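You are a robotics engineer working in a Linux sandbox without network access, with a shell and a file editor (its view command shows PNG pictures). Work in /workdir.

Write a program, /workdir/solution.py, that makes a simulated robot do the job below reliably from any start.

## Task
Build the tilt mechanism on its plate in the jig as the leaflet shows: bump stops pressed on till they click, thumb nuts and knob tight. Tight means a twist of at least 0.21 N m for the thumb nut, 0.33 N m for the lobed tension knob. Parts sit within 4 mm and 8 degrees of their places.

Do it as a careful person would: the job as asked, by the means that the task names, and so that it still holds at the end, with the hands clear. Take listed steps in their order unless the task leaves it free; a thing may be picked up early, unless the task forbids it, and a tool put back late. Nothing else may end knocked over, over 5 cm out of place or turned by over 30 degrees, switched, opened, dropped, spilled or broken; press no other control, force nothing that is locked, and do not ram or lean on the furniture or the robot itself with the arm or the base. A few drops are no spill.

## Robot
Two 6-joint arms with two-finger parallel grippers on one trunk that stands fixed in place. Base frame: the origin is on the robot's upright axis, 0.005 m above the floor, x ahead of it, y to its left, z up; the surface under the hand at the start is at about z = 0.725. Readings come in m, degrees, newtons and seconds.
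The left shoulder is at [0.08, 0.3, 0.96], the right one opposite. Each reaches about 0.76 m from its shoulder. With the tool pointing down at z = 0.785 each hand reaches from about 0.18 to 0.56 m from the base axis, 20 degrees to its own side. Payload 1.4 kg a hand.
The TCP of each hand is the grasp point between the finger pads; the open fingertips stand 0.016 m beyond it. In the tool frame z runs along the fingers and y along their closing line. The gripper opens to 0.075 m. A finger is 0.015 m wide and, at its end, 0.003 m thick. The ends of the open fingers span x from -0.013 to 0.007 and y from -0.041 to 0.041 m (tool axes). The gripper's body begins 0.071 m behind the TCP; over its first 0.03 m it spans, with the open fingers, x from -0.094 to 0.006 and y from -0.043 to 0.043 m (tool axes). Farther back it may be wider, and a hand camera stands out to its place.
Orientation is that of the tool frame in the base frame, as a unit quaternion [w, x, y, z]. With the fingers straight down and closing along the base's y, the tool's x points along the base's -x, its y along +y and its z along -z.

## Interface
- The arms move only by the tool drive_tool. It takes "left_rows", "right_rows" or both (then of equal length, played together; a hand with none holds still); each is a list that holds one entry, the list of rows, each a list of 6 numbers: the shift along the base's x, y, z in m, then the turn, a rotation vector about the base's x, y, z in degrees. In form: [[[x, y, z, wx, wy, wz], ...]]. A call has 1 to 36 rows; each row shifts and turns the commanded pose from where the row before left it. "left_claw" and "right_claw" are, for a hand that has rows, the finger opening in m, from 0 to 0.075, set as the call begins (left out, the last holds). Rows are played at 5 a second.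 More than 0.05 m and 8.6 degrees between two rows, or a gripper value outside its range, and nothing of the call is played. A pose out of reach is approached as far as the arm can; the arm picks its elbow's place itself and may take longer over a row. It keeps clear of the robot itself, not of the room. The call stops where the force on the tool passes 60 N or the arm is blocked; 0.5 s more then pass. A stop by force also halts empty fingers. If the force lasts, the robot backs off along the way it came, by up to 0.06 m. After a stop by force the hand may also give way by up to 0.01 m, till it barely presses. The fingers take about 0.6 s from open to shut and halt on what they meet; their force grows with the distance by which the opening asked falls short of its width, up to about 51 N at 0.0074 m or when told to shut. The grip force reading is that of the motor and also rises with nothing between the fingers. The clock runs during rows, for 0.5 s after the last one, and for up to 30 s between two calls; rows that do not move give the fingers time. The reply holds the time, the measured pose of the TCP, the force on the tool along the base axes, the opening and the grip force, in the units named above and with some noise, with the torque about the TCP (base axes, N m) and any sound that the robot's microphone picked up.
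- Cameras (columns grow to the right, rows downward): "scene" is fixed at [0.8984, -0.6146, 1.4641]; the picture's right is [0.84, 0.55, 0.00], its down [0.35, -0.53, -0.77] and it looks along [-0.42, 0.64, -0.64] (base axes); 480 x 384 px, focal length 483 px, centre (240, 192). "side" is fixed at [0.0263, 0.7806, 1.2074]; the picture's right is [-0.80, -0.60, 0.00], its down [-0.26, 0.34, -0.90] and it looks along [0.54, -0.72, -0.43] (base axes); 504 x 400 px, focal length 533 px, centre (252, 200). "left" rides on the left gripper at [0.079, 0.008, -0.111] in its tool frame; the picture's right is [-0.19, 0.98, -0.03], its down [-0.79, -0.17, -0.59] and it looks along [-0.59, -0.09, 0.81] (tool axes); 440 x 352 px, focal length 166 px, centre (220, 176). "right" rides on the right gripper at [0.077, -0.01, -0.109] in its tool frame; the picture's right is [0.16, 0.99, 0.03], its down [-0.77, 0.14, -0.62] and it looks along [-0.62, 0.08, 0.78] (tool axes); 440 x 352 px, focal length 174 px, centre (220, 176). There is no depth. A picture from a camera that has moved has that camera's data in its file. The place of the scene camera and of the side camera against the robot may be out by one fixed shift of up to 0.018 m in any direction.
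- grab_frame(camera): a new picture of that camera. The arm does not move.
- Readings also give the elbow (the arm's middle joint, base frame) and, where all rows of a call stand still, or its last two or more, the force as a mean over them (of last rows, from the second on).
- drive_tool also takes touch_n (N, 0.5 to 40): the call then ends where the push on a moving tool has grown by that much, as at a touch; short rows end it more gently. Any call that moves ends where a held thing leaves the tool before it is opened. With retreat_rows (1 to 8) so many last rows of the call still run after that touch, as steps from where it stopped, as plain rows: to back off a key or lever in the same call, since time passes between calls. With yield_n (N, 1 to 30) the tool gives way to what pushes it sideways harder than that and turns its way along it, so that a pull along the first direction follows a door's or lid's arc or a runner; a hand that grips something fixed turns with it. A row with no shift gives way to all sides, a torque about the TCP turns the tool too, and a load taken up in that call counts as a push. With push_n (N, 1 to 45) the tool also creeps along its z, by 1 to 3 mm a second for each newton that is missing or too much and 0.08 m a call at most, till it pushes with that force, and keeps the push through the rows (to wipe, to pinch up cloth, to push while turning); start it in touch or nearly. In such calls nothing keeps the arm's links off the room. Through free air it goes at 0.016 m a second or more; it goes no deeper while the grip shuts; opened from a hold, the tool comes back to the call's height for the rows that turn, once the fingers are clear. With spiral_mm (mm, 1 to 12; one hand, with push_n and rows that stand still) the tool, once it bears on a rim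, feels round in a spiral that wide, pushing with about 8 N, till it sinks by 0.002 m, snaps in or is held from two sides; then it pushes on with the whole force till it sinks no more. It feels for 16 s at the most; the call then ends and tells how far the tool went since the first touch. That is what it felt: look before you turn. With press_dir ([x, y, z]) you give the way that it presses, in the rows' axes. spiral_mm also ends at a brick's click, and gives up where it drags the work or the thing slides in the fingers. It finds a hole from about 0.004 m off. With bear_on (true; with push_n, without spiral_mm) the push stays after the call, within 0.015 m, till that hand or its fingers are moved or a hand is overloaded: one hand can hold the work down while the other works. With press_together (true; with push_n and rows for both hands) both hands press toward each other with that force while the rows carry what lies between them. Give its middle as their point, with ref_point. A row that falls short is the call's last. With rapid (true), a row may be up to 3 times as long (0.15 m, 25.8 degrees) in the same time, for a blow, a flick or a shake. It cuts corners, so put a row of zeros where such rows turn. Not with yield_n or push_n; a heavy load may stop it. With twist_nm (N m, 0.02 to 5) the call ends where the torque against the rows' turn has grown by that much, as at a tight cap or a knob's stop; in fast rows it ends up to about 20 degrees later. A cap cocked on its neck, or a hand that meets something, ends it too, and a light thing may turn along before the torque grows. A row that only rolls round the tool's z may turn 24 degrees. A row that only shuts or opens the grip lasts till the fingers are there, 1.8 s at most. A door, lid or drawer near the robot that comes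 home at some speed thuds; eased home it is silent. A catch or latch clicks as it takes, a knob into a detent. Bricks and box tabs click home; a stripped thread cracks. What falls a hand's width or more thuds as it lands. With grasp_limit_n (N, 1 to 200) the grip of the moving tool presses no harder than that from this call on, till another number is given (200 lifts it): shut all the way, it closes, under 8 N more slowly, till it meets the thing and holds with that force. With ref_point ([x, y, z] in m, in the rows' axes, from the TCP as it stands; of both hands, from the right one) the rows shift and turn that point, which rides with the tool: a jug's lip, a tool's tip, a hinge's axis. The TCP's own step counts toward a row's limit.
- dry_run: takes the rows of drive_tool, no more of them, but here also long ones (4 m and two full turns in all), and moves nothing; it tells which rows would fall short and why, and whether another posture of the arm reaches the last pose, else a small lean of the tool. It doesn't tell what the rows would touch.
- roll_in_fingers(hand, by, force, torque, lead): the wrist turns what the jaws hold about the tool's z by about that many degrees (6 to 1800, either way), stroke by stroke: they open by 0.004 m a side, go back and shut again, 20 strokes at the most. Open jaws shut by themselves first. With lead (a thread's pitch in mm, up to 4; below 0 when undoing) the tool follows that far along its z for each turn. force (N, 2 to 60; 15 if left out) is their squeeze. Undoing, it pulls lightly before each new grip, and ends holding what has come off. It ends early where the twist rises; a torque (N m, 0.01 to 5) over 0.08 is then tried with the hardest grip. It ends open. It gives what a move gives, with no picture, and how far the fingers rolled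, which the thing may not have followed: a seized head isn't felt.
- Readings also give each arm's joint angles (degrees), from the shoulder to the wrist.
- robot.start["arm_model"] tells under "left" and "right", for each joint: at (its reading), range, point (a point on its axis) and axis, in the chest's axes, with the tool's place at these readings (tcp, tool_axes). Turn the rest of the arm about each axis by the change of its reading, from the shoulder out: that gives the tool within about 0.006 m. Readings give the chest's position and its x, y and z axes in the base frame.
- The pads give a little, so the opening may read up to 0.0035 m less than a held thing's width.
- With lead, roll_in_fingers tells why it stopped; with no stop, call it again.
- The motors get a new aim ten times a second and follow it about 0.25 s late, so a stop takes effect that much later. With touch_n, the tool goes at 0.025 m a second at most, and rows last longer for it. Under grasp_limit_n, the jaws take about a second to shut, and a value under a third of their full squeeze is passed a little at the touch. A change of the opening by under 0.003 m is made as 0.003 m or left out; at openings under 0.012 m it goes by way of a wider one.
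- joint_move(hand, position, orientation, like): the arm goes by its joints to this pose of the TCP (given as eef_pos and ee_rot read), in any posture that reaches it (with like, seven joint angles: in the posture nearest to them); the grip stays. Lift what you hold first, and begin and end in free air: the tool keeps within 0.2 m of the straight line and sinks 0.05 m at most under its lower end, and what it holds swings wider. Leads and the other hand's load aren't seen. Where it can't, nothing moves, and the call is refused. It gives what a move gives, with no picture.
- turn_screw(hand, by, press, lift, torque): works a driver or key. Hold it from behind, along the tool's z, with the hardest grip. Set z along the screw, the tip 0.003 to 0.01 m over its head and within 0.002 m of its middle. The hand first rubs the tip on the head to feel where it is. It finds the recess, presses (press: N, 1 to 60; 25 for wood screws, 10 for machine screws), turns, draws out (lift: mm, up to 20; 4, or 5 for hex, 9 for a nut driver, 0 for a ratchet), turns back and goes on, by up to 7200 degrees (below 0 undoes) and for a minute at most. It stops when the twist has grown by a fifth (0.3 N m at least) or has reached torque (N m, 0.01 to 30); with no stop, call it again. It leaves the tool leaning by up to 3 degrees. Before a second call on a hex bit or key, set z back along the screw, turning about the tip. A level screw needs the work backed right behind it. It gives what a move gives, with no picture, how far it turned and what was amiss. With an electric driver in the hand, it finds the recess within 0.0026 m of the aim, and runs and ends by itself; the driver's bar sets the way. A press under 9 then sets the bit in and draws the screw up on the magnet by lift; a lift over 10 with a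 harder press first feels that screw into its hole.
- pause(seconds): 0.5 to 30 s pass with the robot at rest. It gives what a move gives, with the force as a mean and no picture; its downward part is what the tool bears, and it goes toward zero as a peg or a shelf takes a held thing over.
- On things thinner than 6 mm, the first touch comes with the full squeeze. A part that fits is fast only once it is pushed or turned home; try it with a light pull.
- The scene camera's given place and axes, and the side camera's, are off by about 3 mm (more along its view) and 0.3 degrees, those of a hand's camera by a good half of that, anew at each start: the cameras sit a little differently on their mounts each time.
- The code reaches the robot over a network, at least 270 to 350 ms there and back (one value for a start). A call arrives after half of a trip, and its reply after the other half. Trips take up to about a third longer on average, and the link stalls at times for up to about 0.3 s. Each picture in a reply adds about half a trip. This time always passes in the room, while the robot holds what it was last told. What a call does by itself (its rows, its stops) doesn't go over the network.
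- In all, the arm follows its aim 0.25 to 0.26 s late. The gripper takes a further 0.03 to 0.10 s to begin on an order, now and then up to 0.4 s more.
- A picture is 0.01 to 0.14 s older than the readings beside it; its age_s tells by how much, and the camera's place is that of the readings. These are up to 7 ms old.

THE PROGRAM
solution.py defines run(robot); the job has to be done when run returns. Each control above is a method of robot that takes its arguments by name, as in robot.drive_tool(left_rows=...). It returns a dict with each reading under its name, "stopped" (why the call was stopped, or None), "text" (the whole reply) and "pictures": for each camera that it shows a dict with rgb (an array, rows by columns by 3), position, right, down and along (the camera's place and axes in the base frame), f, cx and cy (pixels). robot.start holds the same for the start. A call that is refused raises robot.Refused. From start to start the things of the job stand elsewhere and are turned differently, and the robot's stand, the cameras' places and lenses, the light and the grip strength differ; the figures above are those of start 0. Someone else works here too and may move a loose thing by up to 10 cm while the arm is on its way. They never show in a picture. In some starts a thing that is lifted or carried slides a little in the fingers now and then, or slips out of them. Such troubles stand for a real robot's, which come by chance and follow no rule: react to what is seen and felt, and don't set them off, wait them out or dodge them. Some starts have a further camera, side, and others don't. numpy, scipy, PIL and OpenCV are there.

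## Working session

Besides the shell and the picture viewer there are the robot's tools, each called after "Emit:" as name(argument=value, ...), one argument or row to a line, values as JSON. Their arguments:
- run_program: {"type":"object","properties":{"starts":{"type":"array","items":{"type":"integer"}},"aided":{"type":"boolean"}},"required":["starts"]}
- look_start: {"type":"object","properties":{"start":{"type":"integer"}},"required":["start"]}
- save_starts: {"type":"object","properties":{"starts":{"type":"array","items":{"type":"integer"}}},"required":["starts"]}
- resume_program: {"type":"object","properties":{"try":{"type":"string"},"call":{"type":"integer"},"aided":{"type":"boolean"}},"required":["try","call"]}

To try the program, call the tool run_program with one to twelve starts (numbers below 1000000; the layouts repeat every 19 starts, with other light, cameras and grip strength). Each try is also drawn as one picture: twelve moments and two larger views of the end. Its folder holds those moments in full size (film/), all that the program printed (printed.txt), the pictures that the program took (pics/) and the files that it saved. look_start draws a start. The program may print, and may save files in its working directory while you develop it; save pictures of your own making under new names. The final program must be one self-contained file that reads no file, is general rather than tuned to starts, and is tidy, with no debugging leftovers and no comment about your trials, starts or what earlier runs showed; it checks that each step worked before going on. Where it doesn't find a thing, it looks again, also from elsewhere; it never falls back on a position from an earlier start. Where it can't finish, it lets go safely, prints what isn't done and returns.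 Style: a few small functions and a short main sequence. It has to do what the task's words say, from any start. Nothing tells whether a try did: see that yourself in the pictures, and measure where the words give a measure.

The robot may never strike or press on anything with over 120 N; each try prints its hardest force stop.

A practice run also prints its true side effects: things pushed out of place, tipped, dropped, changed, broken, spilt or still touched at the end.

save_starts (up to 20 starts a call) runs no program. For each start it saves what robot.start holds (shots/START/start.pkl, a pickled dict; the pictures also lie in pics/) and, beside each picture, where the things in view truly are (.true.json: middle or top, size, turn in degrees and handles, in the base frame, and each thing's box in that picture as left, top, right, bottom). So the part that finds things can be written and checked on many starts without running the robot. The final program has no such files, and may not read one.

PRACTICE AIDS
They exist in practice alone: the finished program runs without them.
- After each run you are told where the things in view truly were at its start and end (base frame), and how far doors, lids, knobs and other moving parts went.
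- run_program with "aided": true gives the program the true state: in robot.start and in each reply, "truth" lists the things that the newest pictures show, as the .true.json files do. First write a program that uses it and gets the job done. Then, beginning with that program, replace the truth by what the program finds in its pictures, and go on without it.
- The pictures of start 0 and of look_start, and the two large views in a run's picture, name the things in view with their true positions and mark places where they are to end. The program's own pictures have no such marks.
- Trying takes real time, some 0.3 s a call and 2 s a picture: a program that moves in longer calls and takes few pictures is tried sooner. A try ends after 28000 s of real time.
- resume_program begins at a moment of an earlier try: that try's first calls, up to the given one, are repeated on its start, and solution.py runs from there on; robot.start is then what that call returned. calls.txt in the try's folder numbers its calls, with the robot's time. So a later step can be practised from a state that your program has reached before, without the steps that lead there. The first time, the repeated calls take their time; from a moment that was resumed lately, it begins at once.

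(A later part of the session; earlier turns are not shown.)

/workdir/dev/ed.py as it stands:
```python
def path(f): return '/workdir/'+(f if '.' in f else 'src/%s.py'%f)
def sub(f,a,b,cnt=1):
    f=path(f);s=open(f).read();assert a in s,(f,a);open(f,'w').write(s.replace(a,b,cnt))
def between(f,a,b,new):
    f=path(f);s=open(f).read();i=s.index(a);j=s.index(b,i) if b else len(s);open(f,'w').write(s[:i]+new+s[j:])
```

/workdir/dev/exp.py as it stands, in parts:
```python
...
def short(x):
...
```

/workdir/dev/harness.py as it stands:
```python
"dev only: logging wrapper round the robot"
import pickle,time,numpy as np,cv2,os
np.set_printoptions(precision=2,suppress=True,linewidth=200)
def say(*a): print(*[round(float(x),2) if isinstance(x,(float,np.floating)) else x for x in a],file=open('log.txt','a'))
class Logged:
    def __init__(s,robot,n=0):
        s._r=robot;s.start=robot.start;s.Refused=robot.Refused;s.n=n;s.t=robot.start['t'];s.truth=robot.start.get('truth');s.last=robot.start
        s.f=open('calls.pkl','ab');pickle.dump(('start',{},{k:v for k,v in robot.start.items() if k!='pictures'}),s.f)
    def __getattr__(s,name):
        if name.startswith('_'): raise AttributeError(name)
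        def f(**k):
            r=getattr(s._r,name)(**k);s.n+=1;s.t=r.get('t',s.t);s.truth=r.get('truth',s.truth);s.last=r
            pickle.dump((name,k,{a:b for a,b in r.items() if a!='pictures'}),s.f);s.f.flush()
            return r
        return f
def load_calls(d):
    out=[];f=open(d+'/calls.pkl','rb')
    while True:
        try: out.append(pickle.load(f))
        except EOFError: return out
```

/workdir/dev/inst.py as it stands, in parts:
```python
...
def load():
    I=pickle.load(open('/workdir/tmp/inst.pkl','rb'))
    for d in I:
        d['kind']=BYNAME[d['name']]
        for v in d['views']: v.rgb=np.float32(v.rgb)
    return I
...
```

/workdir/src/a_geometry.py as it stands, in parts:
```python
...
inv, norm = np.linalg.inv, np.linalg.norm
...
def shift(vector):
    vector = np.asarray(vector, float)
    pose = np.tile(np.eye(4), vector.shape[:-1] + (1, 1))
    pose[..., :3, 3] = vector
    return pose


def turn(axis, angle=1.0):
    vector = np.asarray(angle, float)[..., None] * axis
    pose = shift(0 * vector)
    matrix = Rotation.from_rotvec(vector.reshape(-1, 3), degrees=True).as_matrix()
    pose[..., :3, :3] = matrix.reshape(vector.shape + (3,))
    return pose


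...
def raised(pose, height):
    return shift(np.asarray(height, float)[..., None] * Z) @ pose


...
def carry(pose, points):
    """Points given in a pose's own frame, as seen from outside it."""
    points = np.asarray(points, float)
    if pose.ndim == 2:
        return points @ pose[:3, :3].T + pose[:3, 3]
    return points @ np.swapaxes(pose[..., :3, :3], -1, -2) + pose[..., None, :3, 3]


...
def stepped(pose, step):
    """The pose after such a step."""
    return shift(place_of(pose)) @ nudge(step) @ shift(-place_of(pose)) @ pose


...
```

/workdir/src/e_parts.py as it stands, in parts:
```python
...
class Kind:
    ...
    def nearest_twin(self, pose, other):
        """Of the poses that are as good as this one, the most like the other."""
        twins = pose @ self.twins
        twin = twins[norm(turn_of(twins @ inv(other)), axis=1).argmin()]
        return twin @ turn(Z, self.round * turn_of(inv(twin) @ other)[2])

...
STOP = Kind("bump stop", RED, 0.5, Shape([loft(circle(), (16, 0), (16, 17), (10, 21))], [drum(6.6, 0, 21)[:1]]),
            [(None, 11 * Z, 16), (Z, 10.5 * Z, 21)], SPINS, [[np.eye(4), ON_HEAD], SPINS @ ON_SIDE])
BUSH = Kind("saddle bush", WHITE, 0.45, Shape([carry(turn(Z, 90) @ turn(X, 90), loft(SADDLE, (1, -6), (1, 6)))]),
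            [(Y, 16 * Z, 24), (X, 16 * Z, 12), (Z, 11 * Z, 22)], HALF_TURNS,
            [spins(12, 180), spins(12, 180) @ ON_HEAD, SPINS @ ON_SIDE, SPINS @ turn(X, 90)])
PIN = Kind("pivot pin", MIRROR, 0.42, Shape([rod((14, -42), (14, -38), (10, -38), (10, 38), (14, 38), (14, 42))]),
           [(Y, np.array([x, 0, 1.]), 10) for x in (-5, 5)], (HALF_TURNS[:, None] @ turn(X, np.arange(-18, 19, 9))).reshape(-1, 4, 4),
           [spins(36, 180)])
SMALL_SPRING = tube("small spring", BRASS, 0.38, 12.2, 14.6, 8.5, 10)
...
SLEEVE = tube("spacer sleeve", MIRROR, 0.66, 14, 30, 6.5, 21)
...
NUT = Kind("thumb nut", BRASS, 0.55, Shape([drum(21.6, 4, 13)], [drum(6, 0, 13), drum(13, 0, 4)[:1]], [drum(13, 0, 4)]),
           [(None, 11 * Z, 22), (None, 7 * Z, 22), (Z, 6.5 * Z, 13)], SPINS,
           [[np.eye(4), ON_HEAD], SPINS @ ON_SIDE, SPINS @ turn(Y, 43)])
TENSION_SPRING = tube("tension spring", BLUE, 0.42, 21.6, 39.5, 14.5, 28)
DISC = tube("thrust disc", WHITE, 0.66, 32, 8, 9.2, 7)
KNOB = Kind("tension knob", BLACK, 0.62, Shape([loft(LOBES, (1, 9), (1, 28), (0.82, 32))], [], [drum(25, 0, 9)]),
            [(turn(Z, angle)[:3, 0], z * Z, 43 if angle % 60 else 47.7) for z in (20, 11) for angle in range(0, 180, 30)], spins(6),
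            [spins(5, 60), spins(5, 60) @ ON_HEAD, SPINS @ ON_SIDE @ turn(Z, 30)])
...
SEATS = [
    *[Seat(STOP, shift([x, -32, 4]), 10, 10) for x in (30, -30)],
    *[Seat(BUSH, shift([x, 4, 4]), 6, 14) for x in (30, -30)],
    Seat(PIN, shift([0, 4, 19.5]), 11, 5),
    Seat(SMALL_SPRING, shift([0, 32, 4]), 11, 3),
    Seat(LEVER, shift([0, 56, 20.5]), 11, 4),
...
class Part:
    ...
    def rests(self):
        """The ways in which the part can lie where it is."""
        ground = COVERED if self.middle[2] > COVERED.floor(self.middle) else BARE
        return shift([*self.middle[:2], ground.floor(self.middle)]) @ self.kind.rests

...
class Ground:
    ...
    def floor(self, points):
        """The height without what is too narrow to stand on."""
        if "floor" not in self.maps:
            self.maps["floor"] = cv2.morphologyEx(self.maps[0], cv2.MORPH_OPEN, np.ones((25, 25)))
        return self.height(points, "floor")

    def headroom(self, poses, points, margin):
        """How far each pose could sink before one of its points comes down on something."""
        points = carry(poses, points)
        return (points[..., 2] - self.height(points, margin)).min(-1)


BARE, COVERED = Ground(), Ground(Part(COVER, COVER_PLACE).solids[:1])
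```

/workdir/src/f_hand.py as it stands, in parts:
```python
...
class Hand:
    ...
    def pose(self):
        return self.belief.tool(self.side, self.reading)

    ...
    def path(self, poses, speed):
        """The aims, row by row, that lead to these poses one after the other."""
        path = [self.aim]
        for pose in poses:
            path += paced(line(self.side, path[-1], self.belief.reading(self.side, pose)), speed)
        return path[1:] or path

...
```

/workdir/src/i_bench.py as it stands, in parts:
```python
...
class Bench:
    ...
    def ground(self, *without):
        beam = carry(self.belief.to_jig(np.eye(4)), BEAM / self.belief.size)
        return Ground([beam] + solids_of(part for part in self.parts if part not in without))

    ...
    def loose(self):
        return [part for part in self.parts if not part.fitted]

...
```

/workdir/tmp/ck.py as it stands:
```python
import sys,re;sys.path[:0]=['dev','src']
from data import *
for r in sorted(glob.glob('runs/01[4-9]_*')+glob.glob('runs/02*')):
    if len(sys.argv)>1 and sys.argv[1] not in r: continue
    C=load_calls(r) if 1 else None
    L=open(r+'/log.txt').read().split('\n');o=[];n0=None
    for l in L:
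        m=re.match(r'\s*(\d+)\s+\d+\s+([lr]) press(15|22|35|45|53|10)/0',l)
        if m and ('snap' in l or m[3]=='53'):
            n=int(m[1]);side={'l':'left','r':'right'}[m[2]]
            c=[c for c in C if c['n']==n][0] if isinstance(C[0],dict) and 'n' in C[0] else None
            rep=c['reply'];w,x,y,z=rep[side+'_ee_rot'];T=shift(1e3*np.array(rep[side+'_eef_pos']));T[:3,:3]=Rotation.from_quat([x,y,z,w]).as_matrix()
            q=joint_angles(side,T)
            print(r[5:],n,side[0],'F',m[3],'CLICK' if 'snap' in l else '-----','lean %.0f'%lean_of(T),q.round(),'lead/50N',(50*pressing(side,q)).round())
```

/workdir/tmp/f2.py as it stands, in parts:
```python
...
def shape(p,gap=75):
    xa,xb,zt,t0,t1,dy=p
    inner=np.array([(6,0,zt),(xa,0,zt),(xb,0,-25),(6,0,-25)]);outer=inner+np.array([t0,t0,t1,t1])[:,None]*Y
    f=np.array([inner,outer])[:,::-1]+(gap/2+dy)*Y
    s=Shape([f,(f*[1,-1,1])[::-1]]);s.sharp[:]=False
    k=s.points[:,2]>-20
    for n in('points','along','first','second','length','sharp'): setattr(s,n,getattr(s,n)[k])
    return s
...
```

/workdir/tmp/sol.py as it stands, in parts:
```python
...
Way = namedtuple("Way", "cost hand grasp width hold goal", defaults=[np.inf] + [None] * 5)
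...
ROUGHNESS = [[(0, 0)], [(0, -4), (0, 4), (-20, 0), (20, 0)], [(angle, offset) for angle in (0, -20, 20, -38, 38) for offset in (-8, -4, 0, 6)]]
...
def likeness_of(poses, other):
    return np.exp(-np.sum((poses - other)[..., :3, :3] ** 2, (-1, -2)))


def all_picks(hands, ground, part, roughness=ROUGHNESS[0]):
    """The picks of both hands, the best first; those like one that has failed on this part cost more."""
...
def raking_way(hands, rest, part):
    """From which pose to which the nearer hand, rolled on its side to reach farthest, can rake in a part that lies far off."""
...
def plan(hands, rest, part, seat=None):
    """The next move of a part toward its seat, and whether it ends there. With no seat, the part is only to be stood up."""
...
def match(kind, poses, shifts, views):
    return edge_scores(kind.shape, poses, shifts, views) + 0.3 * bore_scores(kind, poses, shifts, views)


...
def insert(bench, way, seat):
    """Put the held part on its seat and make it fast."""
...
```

View /workdir/tmp/a.png

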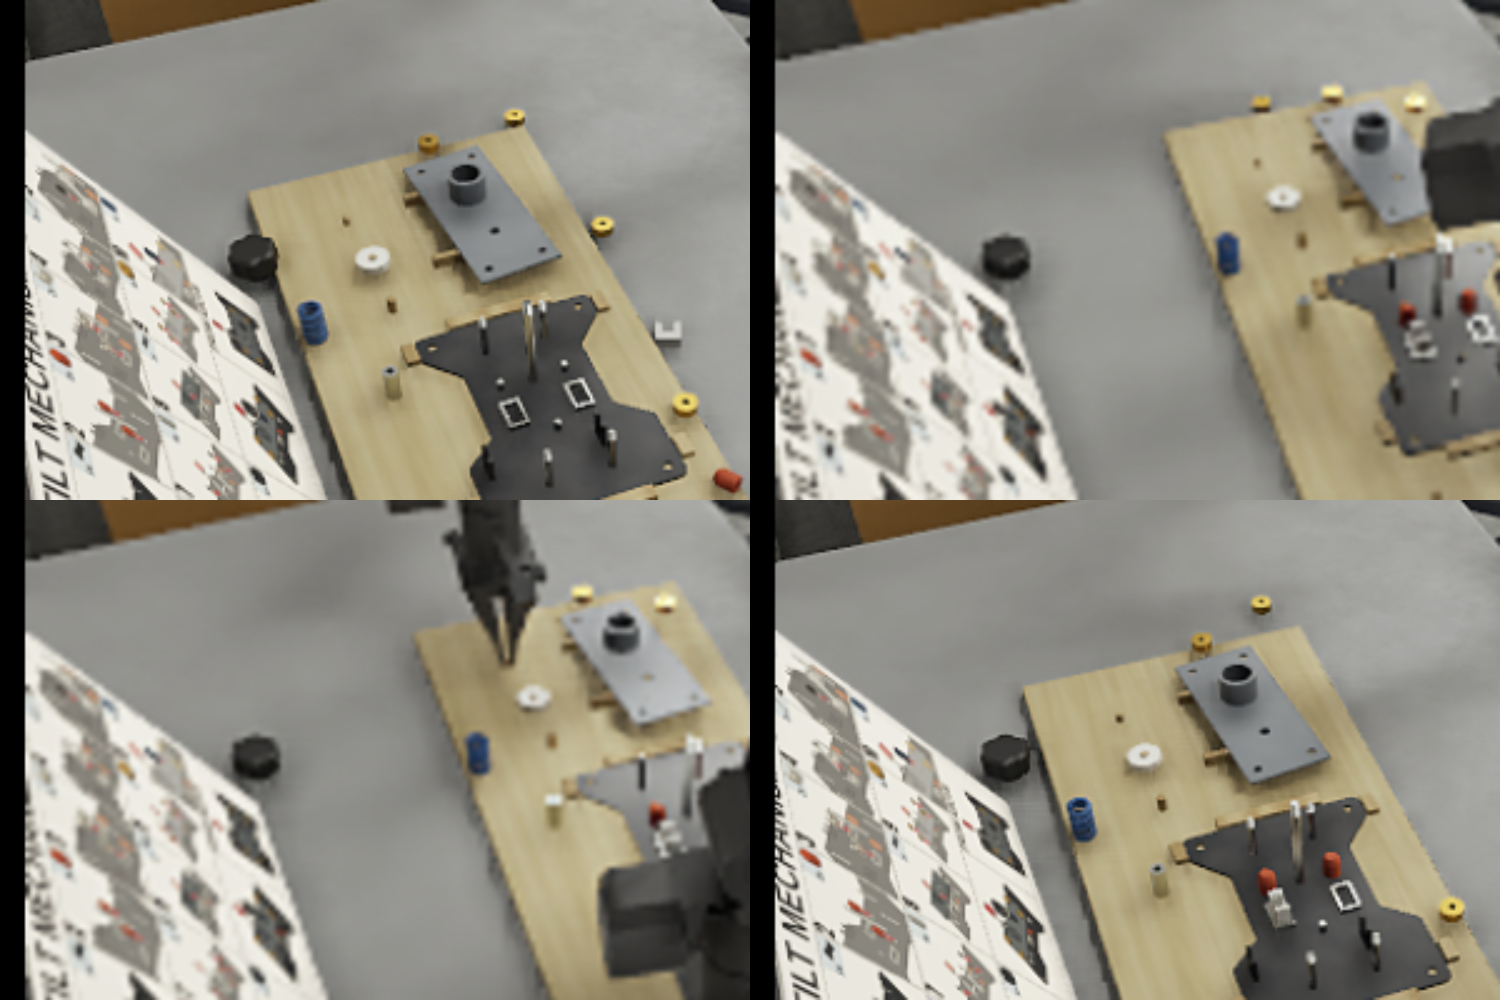

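```bash
cd /workdir && cat dev/ck.py; cat > tmp/b48.py <<'E'
import sys;sys.path.insert(0,'/workdir/dev')
from ck import *
for tag in('survey','pulled'):
    B=load('027_start48/ck_'+tag)
    p=[p for p in B.parts if p.kind is BUSH and p.lying][0];G_=B.ground(p)
    print(p.pose.round(2),carry(p.pose,BUSH.shape.corners)[:,2].min())
    for dz in(0,.5,1):
        q=Part(BUSH,raised(p.pose,dz));print(dz,[len(all_picks(B.hands,G_,q,r)) for r in ROUGHNESS],short(plan(B.hands,G_,q,None if tag=='survey' else SEATS[3])))
E
python3 tmp/b48.py
```

```text
"ck.py GLOB: postures and forces at which stops clicked"
import sys,re;sys.path[:0]=['/workdir/dev']
from data import *
for r in sorted(glob.glob('/workdir/runs/'+sys.argv[1])):
    C=load_calls(r)
    for l in open(r+'/log.txt').read().split('\n'):
        m=re.match(r'\s*(\d+)\s+\d+\s+([lr]) press([\d.]+)/0',l)
        if m and ('snap' in l or float(m[3])>50):
            n=int(m[1]);side={'l':'left','r':'right'}[m[2]]
            rep=C[n][2];w,x,y,z=rep[side+'_ee_rot'];T=shift(1e3*np.array(rep[side+'_eef_pos']));T[:3,:3]=Rotation.from_quat([x,y,z,w]).as_matrix()
            q=joint_angles(side,T)
            print(r[14:],n,side[0],'F',m[3],'CLICK' if 'snap' in l else '-----','lean %.0f'%lean_of(T),q.round(),'lead/50N',(50*pressing(side,q)).round())Traceback (most recent call last):
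  File "/workdir/tmp/b48.py", line 2, in <module>
    from ck import *
  File "/workdir/dev/ck.py", line 4, in <module>
    for r in sorted(glob.glob('/workdir/runs/'+sys.argv[1])):
                                               ~~~~~~~~^^^
IndexError: list index out of range
```

```bash
cd /workdir && cat > dev/off.py <<'E'
"offline planner work: load('027_start48/ck_survey')"
import sys;sys.path.insert(0,'/workdir/dev')
import exp
from exp import *
exp.log=lambda *a:None
def load(ck): return pickle.load(open('/workdir/runs/'+ck+'.pkl','rb'))[0]
E
sed -i 's/from ck import/from off import/' tmp/b48.py; python3 tmp/b48.py
```

```text
[[   0.01    0.94   -0.35 -133.5 ]
 [   0.02   -0.35   -0.94  -37.74]
 [  -1.      0.     -0.02   -6.42]
 [   0.      0.      0.      1.  ]] -12.937012773300818
0 [0, 0, 0] (Way(none) True)
0.5 [0, 0, 88] (Way(right c7.8 w24 at[-151.  -56.    5.] lean50 hd31 ->[ -95. -380.    0.] t1) False)
1 [0, 58, 423] (Way(left c2.9 w22 at[-138.  -48.    8.] lean8 hd-1 ->[-40. 172.   6.] t90) False)
[[   0.01    1.      0.01 -158.02]
 [   0.03    0.01   -1.    -27.68]
 [  -1.      0.01   -0.03   -6.69]
 [   0.      0.      0.      1.  ]] -13.444119295404548
0 [0, 0, 0] (Way(none) True)
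0.5 [0, 0, 0] (Way(none) True)
1 [18, 61, 208] (Way(right c4.1 w24 at[-158.  -50.    5.] lean52 hd-269 ->[  85. -381.    0.] t4) False)
```

```bash
cd /workdir && python3 - <<'E'
import sys;sys.path.insert(0,'dev')
from ed import *
between('g_plan','''        ways += [Way(cost, hand, tool, width, inv(tool) @ pose)''','''    return ways


def placing''','''        costs = costs + crowd + lifts / 5 + 2 * np.maximum(3 - bites, 0)
        ways += [Way(cost, hand, tool, width, inv(tool) @ pose)
                 for cost, tool in zip(costs[bites > 1], raised(tools, lifts)[bites > 1])]
''')
E
python3 tmp/b48.py | grep Way
cat > tmp/sys1.py <<'E'
"random rests of every small kind at random places: does the chain of plans reach the seat?"
import sys;sys.path.insert(0,'/workdir/dev')
from off import *
from multiprocessing import Pool
CK={STOP:('pulled',0),BUSH:('s1',2),SMALL_SPRING:('s4',5),SLEEVE:('s6',7),NUT:('s11',12),TENSION_SPRING:('s15',16),DISC:('s16',17),KNOB:('s17',18),PIN:('s3',4)}
STARTS=[39,41,42,44,46,49,56,72,74]
def one(seed):
    rng=np.random.default_rng(seed);kind=list(CK)[seed%len(CK)];tag,si=CK[kind];st=STARTS[rng.integers(9)];B=load('027_start%d/ck_%s'%(st,tag));seat=SEATS[si]
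    old=[p for p in B.loose() if p.kind is kind][0];G_=B.ground(old)
    while True:
        spot=np.array([rng.uniform(-160,330),rng.uniform(-450,450),0]);spot[2]=BARE.floor(spot)
        ups=np.unique(kind.rests[:,2,:3].round(2),axis=0);up=ups[rng.integers(len(ups))];R=kind.rests[norm(kind.rests[:,2,:3]-up,axis=1)<.02][0]
        pose=shift(spot)@turn(Z,rng.uniform(0,360))@R
        if G_.headroom(pose,kind.shape.points,0)>-.5 and spot[2]<3: break
    p=Part(kind,pose);p.pose=stepped(pose,np.r_[0,0,rng.normal()*.6,rng.normal(size=2),0]);o='%d %d %s'%(seed,st,short(p));costs=[]
    for k in range(5):
        way,last=plan(B.hands,G_,p,seat);costs.append('%.0f'%way.cost)
        if not way.hand: return o+' NONE '+' '.join(costs)+' rake'*bool(raking_way(B.hands,G_,p).hand)
        if last: return o+' ok '+' '.join(costs)
        p.pose=way.goal;p.moves+=1;rests=np.array([kind.nearest_twin(r,p.pose) for r in p.rests]);p.pose=stepped(rests[likeness_of(rests,p.pose).argmax()],np.r_[0,0,rng.normal()*.6,rng.normal(size=2),0])
    return o+' LOOP '+' '.join(costs)
if __name__=='__main__':
    for s in Pool(2).imap(one,eval(sys.argv[1])): print(s,flush=True)
E
time timeout 560 python3 tmp/sys1.py "range(360)" > tmp/sys1.out; wc -l tmp/sys1.out; grep -v " ok " tmp/sys1.out
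```

```text
0 [0, 64, 455] (Way(left c4.5 w22 at[-138.  -48.    8.] lean8 hd-1 ->[-40. 172.   6.] t90) False)
0.5 [3, 65, 475] (Way(right c9.3 w22 at[-143.  -46.    7.] lean54 hd-21 ->[ -84. -366.   12.] t90) False)
1 [7, 65, 492] (Way(right c8.2 w22 at[-143.  -46.    7.] lean54 hd-21 ->[ -84. -366.   12.] t90) False)
0 [52, 193, 839] (Way(right c6.0 w24 at[-158.  -50.    5.] lean52 hd-269 ->[  85. -381.    0.] t4) False)
0.5 [53, 196, 851] (Way(right c4.9 w24 at[-158.  -50.    5.] lean52 hd-269 ->[  85. -381.    0.] t4) False)
1 [53, 198, 873] (Way(right c4.1 w24 at[-158.  -50.    5.] lean52 hd-269 ->[  85. -381.    0.] t4) False)
360 tmp/sys1.out
8 56 pin[ 323.8 -163.2   -6.4] t1 h-76 s1.00 NONE inf rake
44 56 pin[307.9 -79.7  -4.8] t1 h-22 s1.00 NONE inf
143 74 pin[318.6   5.1  -6. ] t0 h-124 s1.00 NONE inf rake
188 44 pin[326.9 135.4  -6.3] t0 h147 s1.00 NONE inf rake
real	8m17.252s
user	16m2.874s
sys	0m9.472s
```

```bash
cd /workdir && python3 - <<'E'
import re,collections
D=collections.defaultdict(list)
for l in open('tmp/sys1.out'):
    m=re.match(r'(\d+) \d+ (\w+)\[.*\] t(\d+) .* ok (.*)',l)
    if m: D[(int(m[1])%9,m[2],round(int(m[3])/45)*45)].append(m[4].replace(' ','+'))
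for k in sorted(D): print(k,' '.join(D[k]))
E
```

```text
(0, 'stop', 0) 4 2+0 2+0 0 0 3+0 0 3 1 1+0 1+0 0 4 2+0 3+0
(0, 'stop', 90) 3+0 6+5+1 4+0 2+3+0 4+3+0 7+0
(0, 'stop', 180) 6+3+0 7+3+0 6+5+1 6+4+0 9+4+0 5+4+1 6+4+0 5+4+0 7+5+1 5+3+0 6+4+1 5+3+0 7+4+0 7+3+0 6+4+1 7+5+1 5+4+0 5+3+0 5+4+0
(1, 'bush', 0) 3+0 0 2+0 0 0 3+0 3+0 1+0 1+0 1
(1, 'bush', 90) 5+0 2+3+0 3+0 2+3+0 0+3+0 9+6+0 2+4+0 6+0 3+3+0 4+4+0 6+3+0 0+3+0 8+0 4+0 5+0 2+4+0 0+3+0 4+4+0 5+0 6+0 3+0 8+0
(1, 'bush', 180) 7+4+0 6+3+0 10+3+0 11+3+0 8+4+0 6+4+0 9+3+0 7+3+0
(2, 'spring', 0) 3 1 2+1 1 2 1 1 3 1 2+1 1 4 1 3 1 1 1 1 5
(2, 'spring', 90) 12+1 9+1 4+1 6+1 6+1 1+4+1 11+1 4+1 5+1 2+4+1 5+1 4+1 5+1 4+1 5+1 3+4+1 4+1 5+1 6+1 1+4+1 8+1
(3, 'sleeve', 0) 2 2 2 3 2+2 3 2 2+2 1+2 1+2 2+2 2 3 6 5 1+2 2 2 2 2 5 2 2 2
(3, 'sleeve', 90) 6+2 3+5+2 4+2 4+2 4+2 3+2 4+2 4+2 5+2 4+2 1+4+2 4+2 5+2 5+2 4+2 4+2
(4, 'nut', 0) 0 2+0 4+0 2+0 2 3+0 1+0 1 0
(4, 'nut', 45) 2+0 1+1 3+3+0 1 1+0 1+0 3+3+0 2 1+0 2 3 2+0
(4, 'nut', 90) 10+0 0+3+0 2+4+0 2+3+0 3+0 3+0 1+4+0 5+0 0+3+0 3+0
(4, 'nut', 180) 3+3+0 5+4+0 4+3+0 3+3+0 4+2+0 4+3+0 4+3+0 4+3+0 5+4+0
(5, 'spring', 0) 3+1 1 3 2+1 5 1 2+1 2 3 1 2+1 2+1 1 1 2+1 1 1 1 3 3+1 4 1 1+1 2 5+1 1
(5, 'spring', 90) 3+1 4+1 1+8 3+1 3+1 3+1 3+1 4+1 4+1 3+1 3+1 3+1 3+1 3+1
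(6, 'disc', 0) 2+1 3 1 1 4 6 4+0 0 5 4+0 1 6 1 3+1 2+1 1 4+1 1 0 0 6+1 3+1
(6, 'disc', 90) 10 4+1 1+7 4+0 5+7 5+1 6+1 6+1 7 5+1 4+1 5+1 4+1 8 9 9 8 8
(7, 'knob', 0) 1 1+0 0 0 3+0 1+0 1+0 1+0 1+0
(7, 'knob', 90) 0+3+0 3+0 1+3+0 4+0 3+0 9+4+0 5+0 4+0 9+3+0 4+0 3+0 4+0 3+0 3+0 4+0 4+0 3+4+0
(7, 'knob', 180) 3+3+0 3+3+0 3+3+0 3+3+0 3+3+0 4+4+0 3+3+0 3+3+0 3+3+0 3+3+0 3+3+0 3+3+0 3+3+0 3+3+0
(8, 'pin', 0) 1 1 1 1 3 12 1 2 11 1 8 1 2 14 13 11 12 4 1 1 12 2 14 13 3 1 1 7 3 5 1 15 5 9 2 3
```

```bash
cd /workdir && wc -l src/*.py && grep -n "def plan" -A60 src/g_plan.py
```

```text
   173 src/a_geometry.py
   106 src/b_belief.py
   172 src/c_view.py
    97 src/d_shape.py
   193 src/e_parts.py
   213 src/f_hand.py
   247 src/g_plan.py
   196 src/h_find.py
   163 src/i_bench.py
   176 src/j_work.py
   171 src/k_fit.py
   109 src/l_job.py
  2016 total
236:def plan(hands, rest, part, seat=None):
237-    """The next move of a part toward its seat, and whether it ends there. With no seat, the part is only to be stood up."""
238-    plans = []
239-    for roughness in ROUGHNESS:
240-        ways = all_picks(hands, rest, part, roughness)
241-        way, last = upright_way(hands, rest, part, seat, ways)
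242-        if not way.hand and not last:
243-            way = lying_way(hands, rest, part, seat, ways)
244-        plans.append((way, last))
245-        if way.cost < 25:
246-            break
247-    return min(plans, key=lambda pair: pair[0].cost)
```

```bash
cd /workdir && cat src/g_plan.py && cat dev/ed.py && cat tmp/sys1.py
```

```text
from f_hand import *
# ---------------------------------------------------------------- choosing how to move a part

PAD = 8 * Z
LEANS, HEADINGS = np.r_[-40:44:4., 44:66:2.], np.arange(-180, 180, 12.)
ATTITUDES = tool_pose(0 * Z, *np.meshgrid(HEADINGS, LEANS)).reshape(-1, 4, 4)
Way = namedtuple("Way", "cost hand grasp width hold goal", defaults=[np.inf] + [None] * 5)
# How far the closing fingers swivel a part, and how far their pads sit off its middle; a set is used if those before give no way.
ROUGHNESS = [[(0, 0)], [(0, -4), (0, 4), (-20, 0), (20, 0)], [(angle, offset) for angle in (0, -20, 20, -38, 38) for offset in (-8, -4, 0, 6)]]


def cheapest(ways):
    return min(ways, key=lambda way: way.cost, default=Way())


def lean_of(tool):
    return 180 - tilt_of(tool)


def grasps(kind, pose):
    """For each grip the tool poses round a part, and the width that they meet."""
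    for line, point, width in kind.grips:
        axis, headings, slant = pose[:3, :3] @ (Z if line is None else line), HEADINGS, np.eye(4)
        if line is None and abs(axis[2]) < 0.99:
            headings = heading_of(axis) + np.array([0, 180])
        elif line is not None:
            headings, slant = heading_of(axis) + np.array([90, -90]), turn(unit(np.cross(axis, Z)), np.degrees(np.arcsin(axis[2].clip(-1, 1))))
        if tilt_of(slant) < 40:
            tools = tool_pose(0 * Z, *np.meshgrid(headings, LEANS)).reshape(-1, 4, 4)
            yield shift(carry(pose, point)) @ slant @ tools @ shift(-PAD), width


def strain(hand, tools):
    """What speaks against these tool poses for the arm; infinite where they or the room above them are out of reach."""
    slack, elbow = np.minimum(hand.slack(tools), hand.slack(raised(tools, 40)) + 2), hand.angles(tools)[..., 2]
    return np.where(slack < 4, np.inf, np.maximum(25 - slack, 0) ** 2 / 200 + np.maximum(65 - elbow, 0) ** 2 / 700)


def clearance(hand, ground, tools, gap):
    """How far the hand could sink from these poses, and a cost for things that stand close by."""
    tips, rest = hand.points(gap)
    room = np.minimum(ground.headroom(tools, tips, 1) - 1.5, ground.headroom(tools, rest, 3) - 2)
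    near = [ground.headroom(tools, points, margin) - np.minimum(room, 0) for points, margin in ((tips, 4), (rest, 9))]
    return room, np.clip(-near[0] / 3, 0, 1.5) + np.clip(-near[1] / 5, 0, 1.5)


def opening(hand, ground, tool, width):
    """The widest useful opening of the fingers for which there is room at this pose."""
    gaps = width + np.array([24, 18, 12, 8])
    rooms, crowds = np.array([clearance(hand, ground, tool, gap) for gap in gaps]).T
    return gaps[np.argmin(crowds + np.maximum(-rooms, 0) + np.arange(4) / 4)]


def picks(hand, ground, kind, pose, offset):
    """The ways in which a hand can take a part; the pads sit off the middle by the offset, or more on a wide part."""
    ways = []
    for tools, width in grasps(kind, pose):
        tools = shift(offset * max(width / 22, 1) * np.cross(tools[:, :3, 1], Z)) @ tools
        costs = strain(hand, tools) + (lean_of(tools) / 40) ** 2
        tools, costs = tools[costs < np.inf], costs[costs < np.inf]
        room, crowd = clearance(hand, ground, tools, width + 10)
        lifts = np.maximum(-room, 0)
        bites = np.abs(tools[:, 2, :3]) @ [6, 0, 8] - lifts
        costs = costs + crowd + lifts / 5 + 2 * np.maximum(3 - bites, 0)
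        ways += [Way(cost, hand, tool, width, inv(tool) @ pose)
                 for cost, tool in zip(costs[bites > 1], raised(tools, lifts)[bites > 1])]
    return ways


def placing(way, ground, goals, costs, bound):
    """The way with the best of these goals for its part; none if it costs over the bound."""
    tools, best = goals @ inv(way.hold), Way(bound)
    costs = way.cost + costs + strain(way.hand, tools) + (lean_of(tools) / 40) ** 2 + np.where(lean_of(tools) > 72, np.inf, 0)
    for some in np.array_split(np.argsort(costs), len(costs) // 60 + 1)[:12]:
        if costs[some[0]] < best.cost:
            rooms, crowds = np.array([clearance(way.hand, ground, tools[some], way.width + more) for more in (0, 8)]).swapaxes(0, 1)
            totals = np.where(rooms.min(0) < -1, np.inf, costs[some] + crowds.mean(0))
            if totals.min() < best.cost:
                best = way._replace(cost=totals.min(), goal=goals[some[totals.argmin()]])
    return best


def best_way(ways, ground, kind, goals_for):
    """The cheapest of these picks together with a placing; goals_for gives the goals and their costs for a hand and hold."""
    best, tried = Way(), set()
    for way in ways:
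        likeness = way.hand, way.width, *(way.hold[:3, 2:] if kind.round else way.hold).round(1).ravel()
        if way.cost < best.cost and likeness not in tried:
            tried.add(likeness)
            goals, costs = goals_for(way.hand, way.hold)
            if len(goals):
                best = cheapest([best, placing(way, ground, goals, costs, best.cost)])
    return best


def stroke(hand, ground, seat):
    """The longest run of poses through which the upright tool can turn a threaded part clockwise, by whole lobes if it has any."""
    _, point, width = seat.kind.grips[0]
    place = carry(seat.pose, point + PAD + 3 * Z)
    tools = tool_pose(place, heading_of(place - hand.shoulder) + np.arange(120, -121, -6), np.zeros(41))
    free = (hand.slack(tools) > 5) & (hand.angles(tools)[:, 2] > 45) & (clearance(hand, ground, tools, width + 12)[1] < 1)
    runs = [run[free[run]] for run in np.split(np.arange(41), np.flatnonzero(~free))]
    run = max(runs, key=len)
    return tools[run if seat.kind.round else run[:(len(run) - 1) // 10 * 10 + 1]]


def poke(hand, ground, place):
    """A nearly upright pose with the shut fingertips on this place, in which a hard push loads the wrist least."""
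    tools = shift(place) @ ATTITUDES[lean_of(ATTITUDES) < 5] @ shift(-16.5 * Z)
    loads = np.array([np.abs(pressing(hand.side, angles)[3:]).max() for angles in hand.angles(tools)])
    room, crowd = clearance(hand, ground, tools, 0)
    return tools[np.argmin(strain(hand, tools) + crowd + np.maximum(-room, 0) + 20 * loads)]


def onto(seat, ground):
    """Goals on a seat.

    The tool had better stand upright, and must do so to turn a thread, which also takes a long stroke.
    The cover tips in the fingers unless they close along its length.
    """
    goals, strokes = seat.pose @ seat.kind.twins, {}
    most_lean = 9 if seat.kind in TORQUES else 42

    def goals_for(hand, hold):
        leans = lean_of(goals @ inv(hold)) / most_lean
        costs = np.where(leans < 1, 8 * leans ** 2, np.inf) + (seat.kind is COVER) * 12 * hold[1, 0] ** 2
        if seat.kind not in TORQUES:
            return goals, costs
        if hand not in strokes:
            strokes[hand] = len(stroke(hand, ground, seat))
        return goals, costs + ((18 / strokes[hand]) ** 4 if strokes[hand] > 9 else np.inf)
    return goals_for


def free_spots(hands, ground, kind):
    """Level places with room for a part, and a cost for the things round them."""
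    spots = plan_points(np.arange(-320, 200, 15.), np.arange(-440, 440, 15.), 0).reshape(-1, 3)
    spots[:, 2] = ground.height(spots)
    radius = int(kind.size[:2].max() / 2)
    free = (ground.height(spots, radius + 14) == ground.height(spots, -radius - 8)) & np.isin(spots[:, 2], (0, TABLE))
    ahead = place_of(hands[0].belief.to_base(shift(spots)))[:, 0]
    by_lever = (np.abs(spots[:, 0] - 110) < 55 + radius) & (np.abs(spots[:, 1] - 56) < 35 + radius)
    spots = spots[free & ~by_lever & (ahead > 250) & (ahead < 560)]
    crowd = sum(np.clip(ground.height(spots, radius + more) - spots[:, 2], 0, 30) / 50 for more in (25, 45))
    return spots, crowd + 3 * (spots[:, 2] < 0)


def ease(hand, ground, places, lean):
    """What speaks against reaching out to these places with the tool at this lean."""
    tools = tool_pose(places + 20 * Z, heading_of(places - hand.shoulder), lean + 0 * places[:, 0])
    return strain(hand, tools) + np.clip(-clearance(hand, ground, tools, 30)[0], 0, 2 + lean / 10)


def aside(kind, spots, spot_costs, outward=None, dead_ends=()):
    """Goals on many of the cheapest spots and a few others.

    The part stands there, or else it lies unlike in the dead ends and with its top against the spot's outward direction.
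    """
    some = np.argsort(spot_costs)[np.unique((np.linspace(0, 0.99, 80) ** 2 * len(spots)).astype(int))]
    lying = outward is not None
    ups = (kind.rests[kind.rests[:, 2, 2] < 0.5] if lying else kind.twins)[:, 2, :3]
    ups = np.unique(carry(kind.twins[:len(SPINS)], ups).reshape(-1, 3).round(4), axis=0)

    def goals_for(hand, hold):
        poses = ATTITUDES @ hold
        off = np.degrees(np.arccos((poses[:, 2, :3] @ ups.T).max(1).clip(-1, 1)))
        off = np.minimum(off, np.abs(tilt_of(poses) - 90)) if lying and kind.round else off
        poses, off = kind.set_down(poses[off < kind.sway]), off[off < kind.sway]
        drops = np.maximum(1 - carry(poses @ inv(hold), np.concatenate(hand.points(20)))[..., 2].min(1), 0)
        poses, costs = raised(poses, drops), 3 * (off / kind.sway) ** 2 + np.where(drops < 1 + 4 * lying, drops / 2, np.inf)
        costs = spot_costs[some, None] + costs + sum(20 * likeness_of(poses, end) for end in dead_ends)
        if lying:
            facing = outward[some] @ poses[:, :3, 2].T
            costs = costs + 8 * (1 - np.abs(facing) if kind.reversible else 1 + facing) + 25 * (tilt_of(poses) > 135)
        return (shift(spots[some])[:, None] @ poses).reshape(-1, 4, 4), costs.ravel()
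    return goals_for


def likeness_of(poses, other):
    return np.exp(-np.sum((poses - other)[..., :3, :3] ** 2, (-1, -2)))


def all_picks(hands, ground, part, roughness=ROUGHNESS[0]):
    """The picks of both hands, the best first; those like one that has failed on this part cost more."""
    ways = []
    for angle, offset in roughness:
        pose = shift(part.middle) @ turn(Z, angle) @ shift(-part.middle) @ part.pose
        for way in sum((picks(hand, ground, part.kind, pose, offset) for hand in hands), []):
            doubt = abs(angle) / 15 + (offset / 4) ** 2 + sum(2.5 * likeness_of(way.grasp, failure) for failure in part.failures)
            ways.append(way._replace(cost=way.cost + doubt))
    return sorted(ways, key=lambda way: way.cost)


def upright_way(hands, rest, part, seat, ways):
    """The best of these picks that ends on the seat, or else where the part stands better; tells also which of the two."""
    direct = best_way(ways, rest, part.kind, onto(seat, rest)) if seat else Way()
    if direct.cost < 6 or part.kind in (COVER, LEVER, PIN) or not ways:
        return direct, True
    spots, costs = free_spots(hands, rest, part.kind)
    at_seat = [best_way(all_picks([hand], rest, Part(part.kind, seat.pose)), rest, part.kind, onto(seat, rest)).cost
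               if seat else 0 for hand in hands]
    onward = np.min([ease(hand, rest, spots, 0) + cost for hand, cost in zip(hands, at_seat)], 0) - min(*at_seat, 99)
    standing = best_way(ways, rest, part.kind, aside(part.kind, spots, costs + onward.clip(0, 12)))
    return (direct, True) if direct.cost < standing.cost + 4 + 2 * part.moves else (standing, False)


def lying_way(hands, rest, part, seat, ways):
    """The best of these picks that lays the part down so that the next move can stand it up."""
    spots, costs = free_spots(hands, rest, part.kind)
    eases = np.array([ease(hand, rest, spots, 48) for hand in hands])
    outward, tried = unit((spots - np.array([hand.shoulder for hand in hands])[eases.argmin(0)]) * [1, 1, 0]), []
    for _ in range(6):
        goals_for = aside(part.kind, spots, costs + 2 * eases.min(0).clip(0, 12), outward, [way.goal for way in tried])
        way = best_way(ways, rest, part.kind, goals_for)
        laid = Part(part.kind, way.goal)
        if not way.hand or upright_way(hands, rest, laid, seat, all_picks(hands, rest, laid))[0].hand:
            return way
        tried.append(way)
    return tried[part.moves % 6]


def raking_way(hands, rest, part):
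    """From which pose to which the nearer hand, rolled on its side to reach farthest, can rake in a part that lies far off."""
    hand = min(hands, key=lambda hand: norm(part.middle - hand.shoulder))
    outward = (part.middle - hand.shoulder) * [1, 1, 0]
    tools = np.array([tool_pose(part.middle + beyond * unit(outward), heading_of(outward) - roll / 6, lean) @ turn(Z, roll)
                      for beyond, lean, roll in product(range(5, -20, -5), range(56, 76, 2), (90, -90))])
    tools = raised(tools, -Ground(part.solids).headroom(tools, hand.points(0)[0], 0))
    for tool in tools[(hand.slack(tools) > 0) & (norm(outward) > 680)]:
        sweep = shift(np.outer(np.arange(0, -91, -15), unit(outward))) @ tool
        if clearance(hand, rest, sweep, 0)[0].min() > 0:
            return Way(0, hand, sweep[0], goal=sweep[-1])
    return Way()


def plan(hands, rest, part, seat=None):
    """The next move of a part toward its seat, and whether it ends there. With no seat, the part is only to be stood up."""
    plans = []
    for roughness in ROUGHNESS:
        ways = all_picks(hands, rest, part, roughness)
        way, last = upright_way(hands, rest, part, seat, ways)
        if not way.hand and not last:
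            way = lying_way(hands, rest, part, seat, ways)
        plans.append((way, last))
        if way.cost < 25:
            break
    return min(plans, key=lambda pair: pair[0].cost)
def path(f): return '/workdir/'+(f if '.' in f else 'src/%s.py'%f)
def sub(f,a,b,cnt=1):
    f=path(f);s=open(f).read();assert a in s,(f,a);open(f,'w').write(s.replace(a,b,cnt))
def between(f,a,b,new):
    f=path(f);s=open(f).read();i=s.index(a);j=s.index(b,i) if b else len(s);open(f,'w').write(s[:i]+new+s[j:])
"random rests of every small kind at random places: does the chain of plans reach the seat?"
import sys;sys.path.insert(0,'/workdir/dev')
from off import *
from multiprocessing import Pool
CK={STOP:('pulled',0),BUSH:('s1',2),SMALL_SPRING:('s4',5),SLEEVE:('s6',7),NUT:('s11',12),TENSION_SPRING:('s15',16),DISC:('s16',17),KNOB:('s17',18),PIN:('s3',4)}
STARTS=[39,41,42,44,46,49,56,72,74]
def one(seed):
    rng=np.random.default_rng(seed);kind=list(CK)[seed%len(CK)];tag,si=CK[kind];st=STARTS[rng.integers(9)];B=load('027_start%d/ck_%s'%(st,tag));seat=SEATS[si]
    old=[p for p in B.loose() if p.kind is kind][0];G_=B.ground(old)
    while True:
        spot=np.array([rng.uniform(-160,330),rng.uniform(-450,450),0]);spot[2]=BARE.floor(spot)
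        ups=np.unique(kind.rests[:,2,:3].round(2),axis=0);up=ups[rng.integers(len(ups))];R=kind.rests[norm(kind.rests[:,2,:3]-up,axis=1)<.02][0]
        pose=shift(spot)@turn(Z,rng.uniform(0,360))@R
        if G_.headroom(pose,kind.shape.points,0)>-.5 and spot[2]<3: break
    p=Part(kind,pose);p.pose=stepped(pose,np.r_[0,0,rng.normal()*.6,rng.normal(size=2),0]);o='%d %d %s'%(seed,st,short(p));costs=[]
    for k in range(5):
        way,last=plan(B.hands,G_,p,seat);costs.append('%.0f'%way.cost)
        if not way.hand: return o+' NONE '+' '.join(costs)+' rake'*bool(raking_way(B.hands,G_,p).hand)
        if last: return o+' ok '+' '.join(costs)
        p.pose=way.goal;p.moves+=1;rests=np.array([kind.nearest_twin(r,p.pose) for r in p.rests]);p.pose=stepped(rests[likeness_of(rests,p.pose).argmax()],np.r_[0,0,rng.normal()*.6,rng.normal(size=2),0])
    return o+' LOOP '+' '.join(costs)
if __name__=='__main__':
    for s in Pool(2).imap(one,eval(sys.argv[1])): print(s,flush=True)
```

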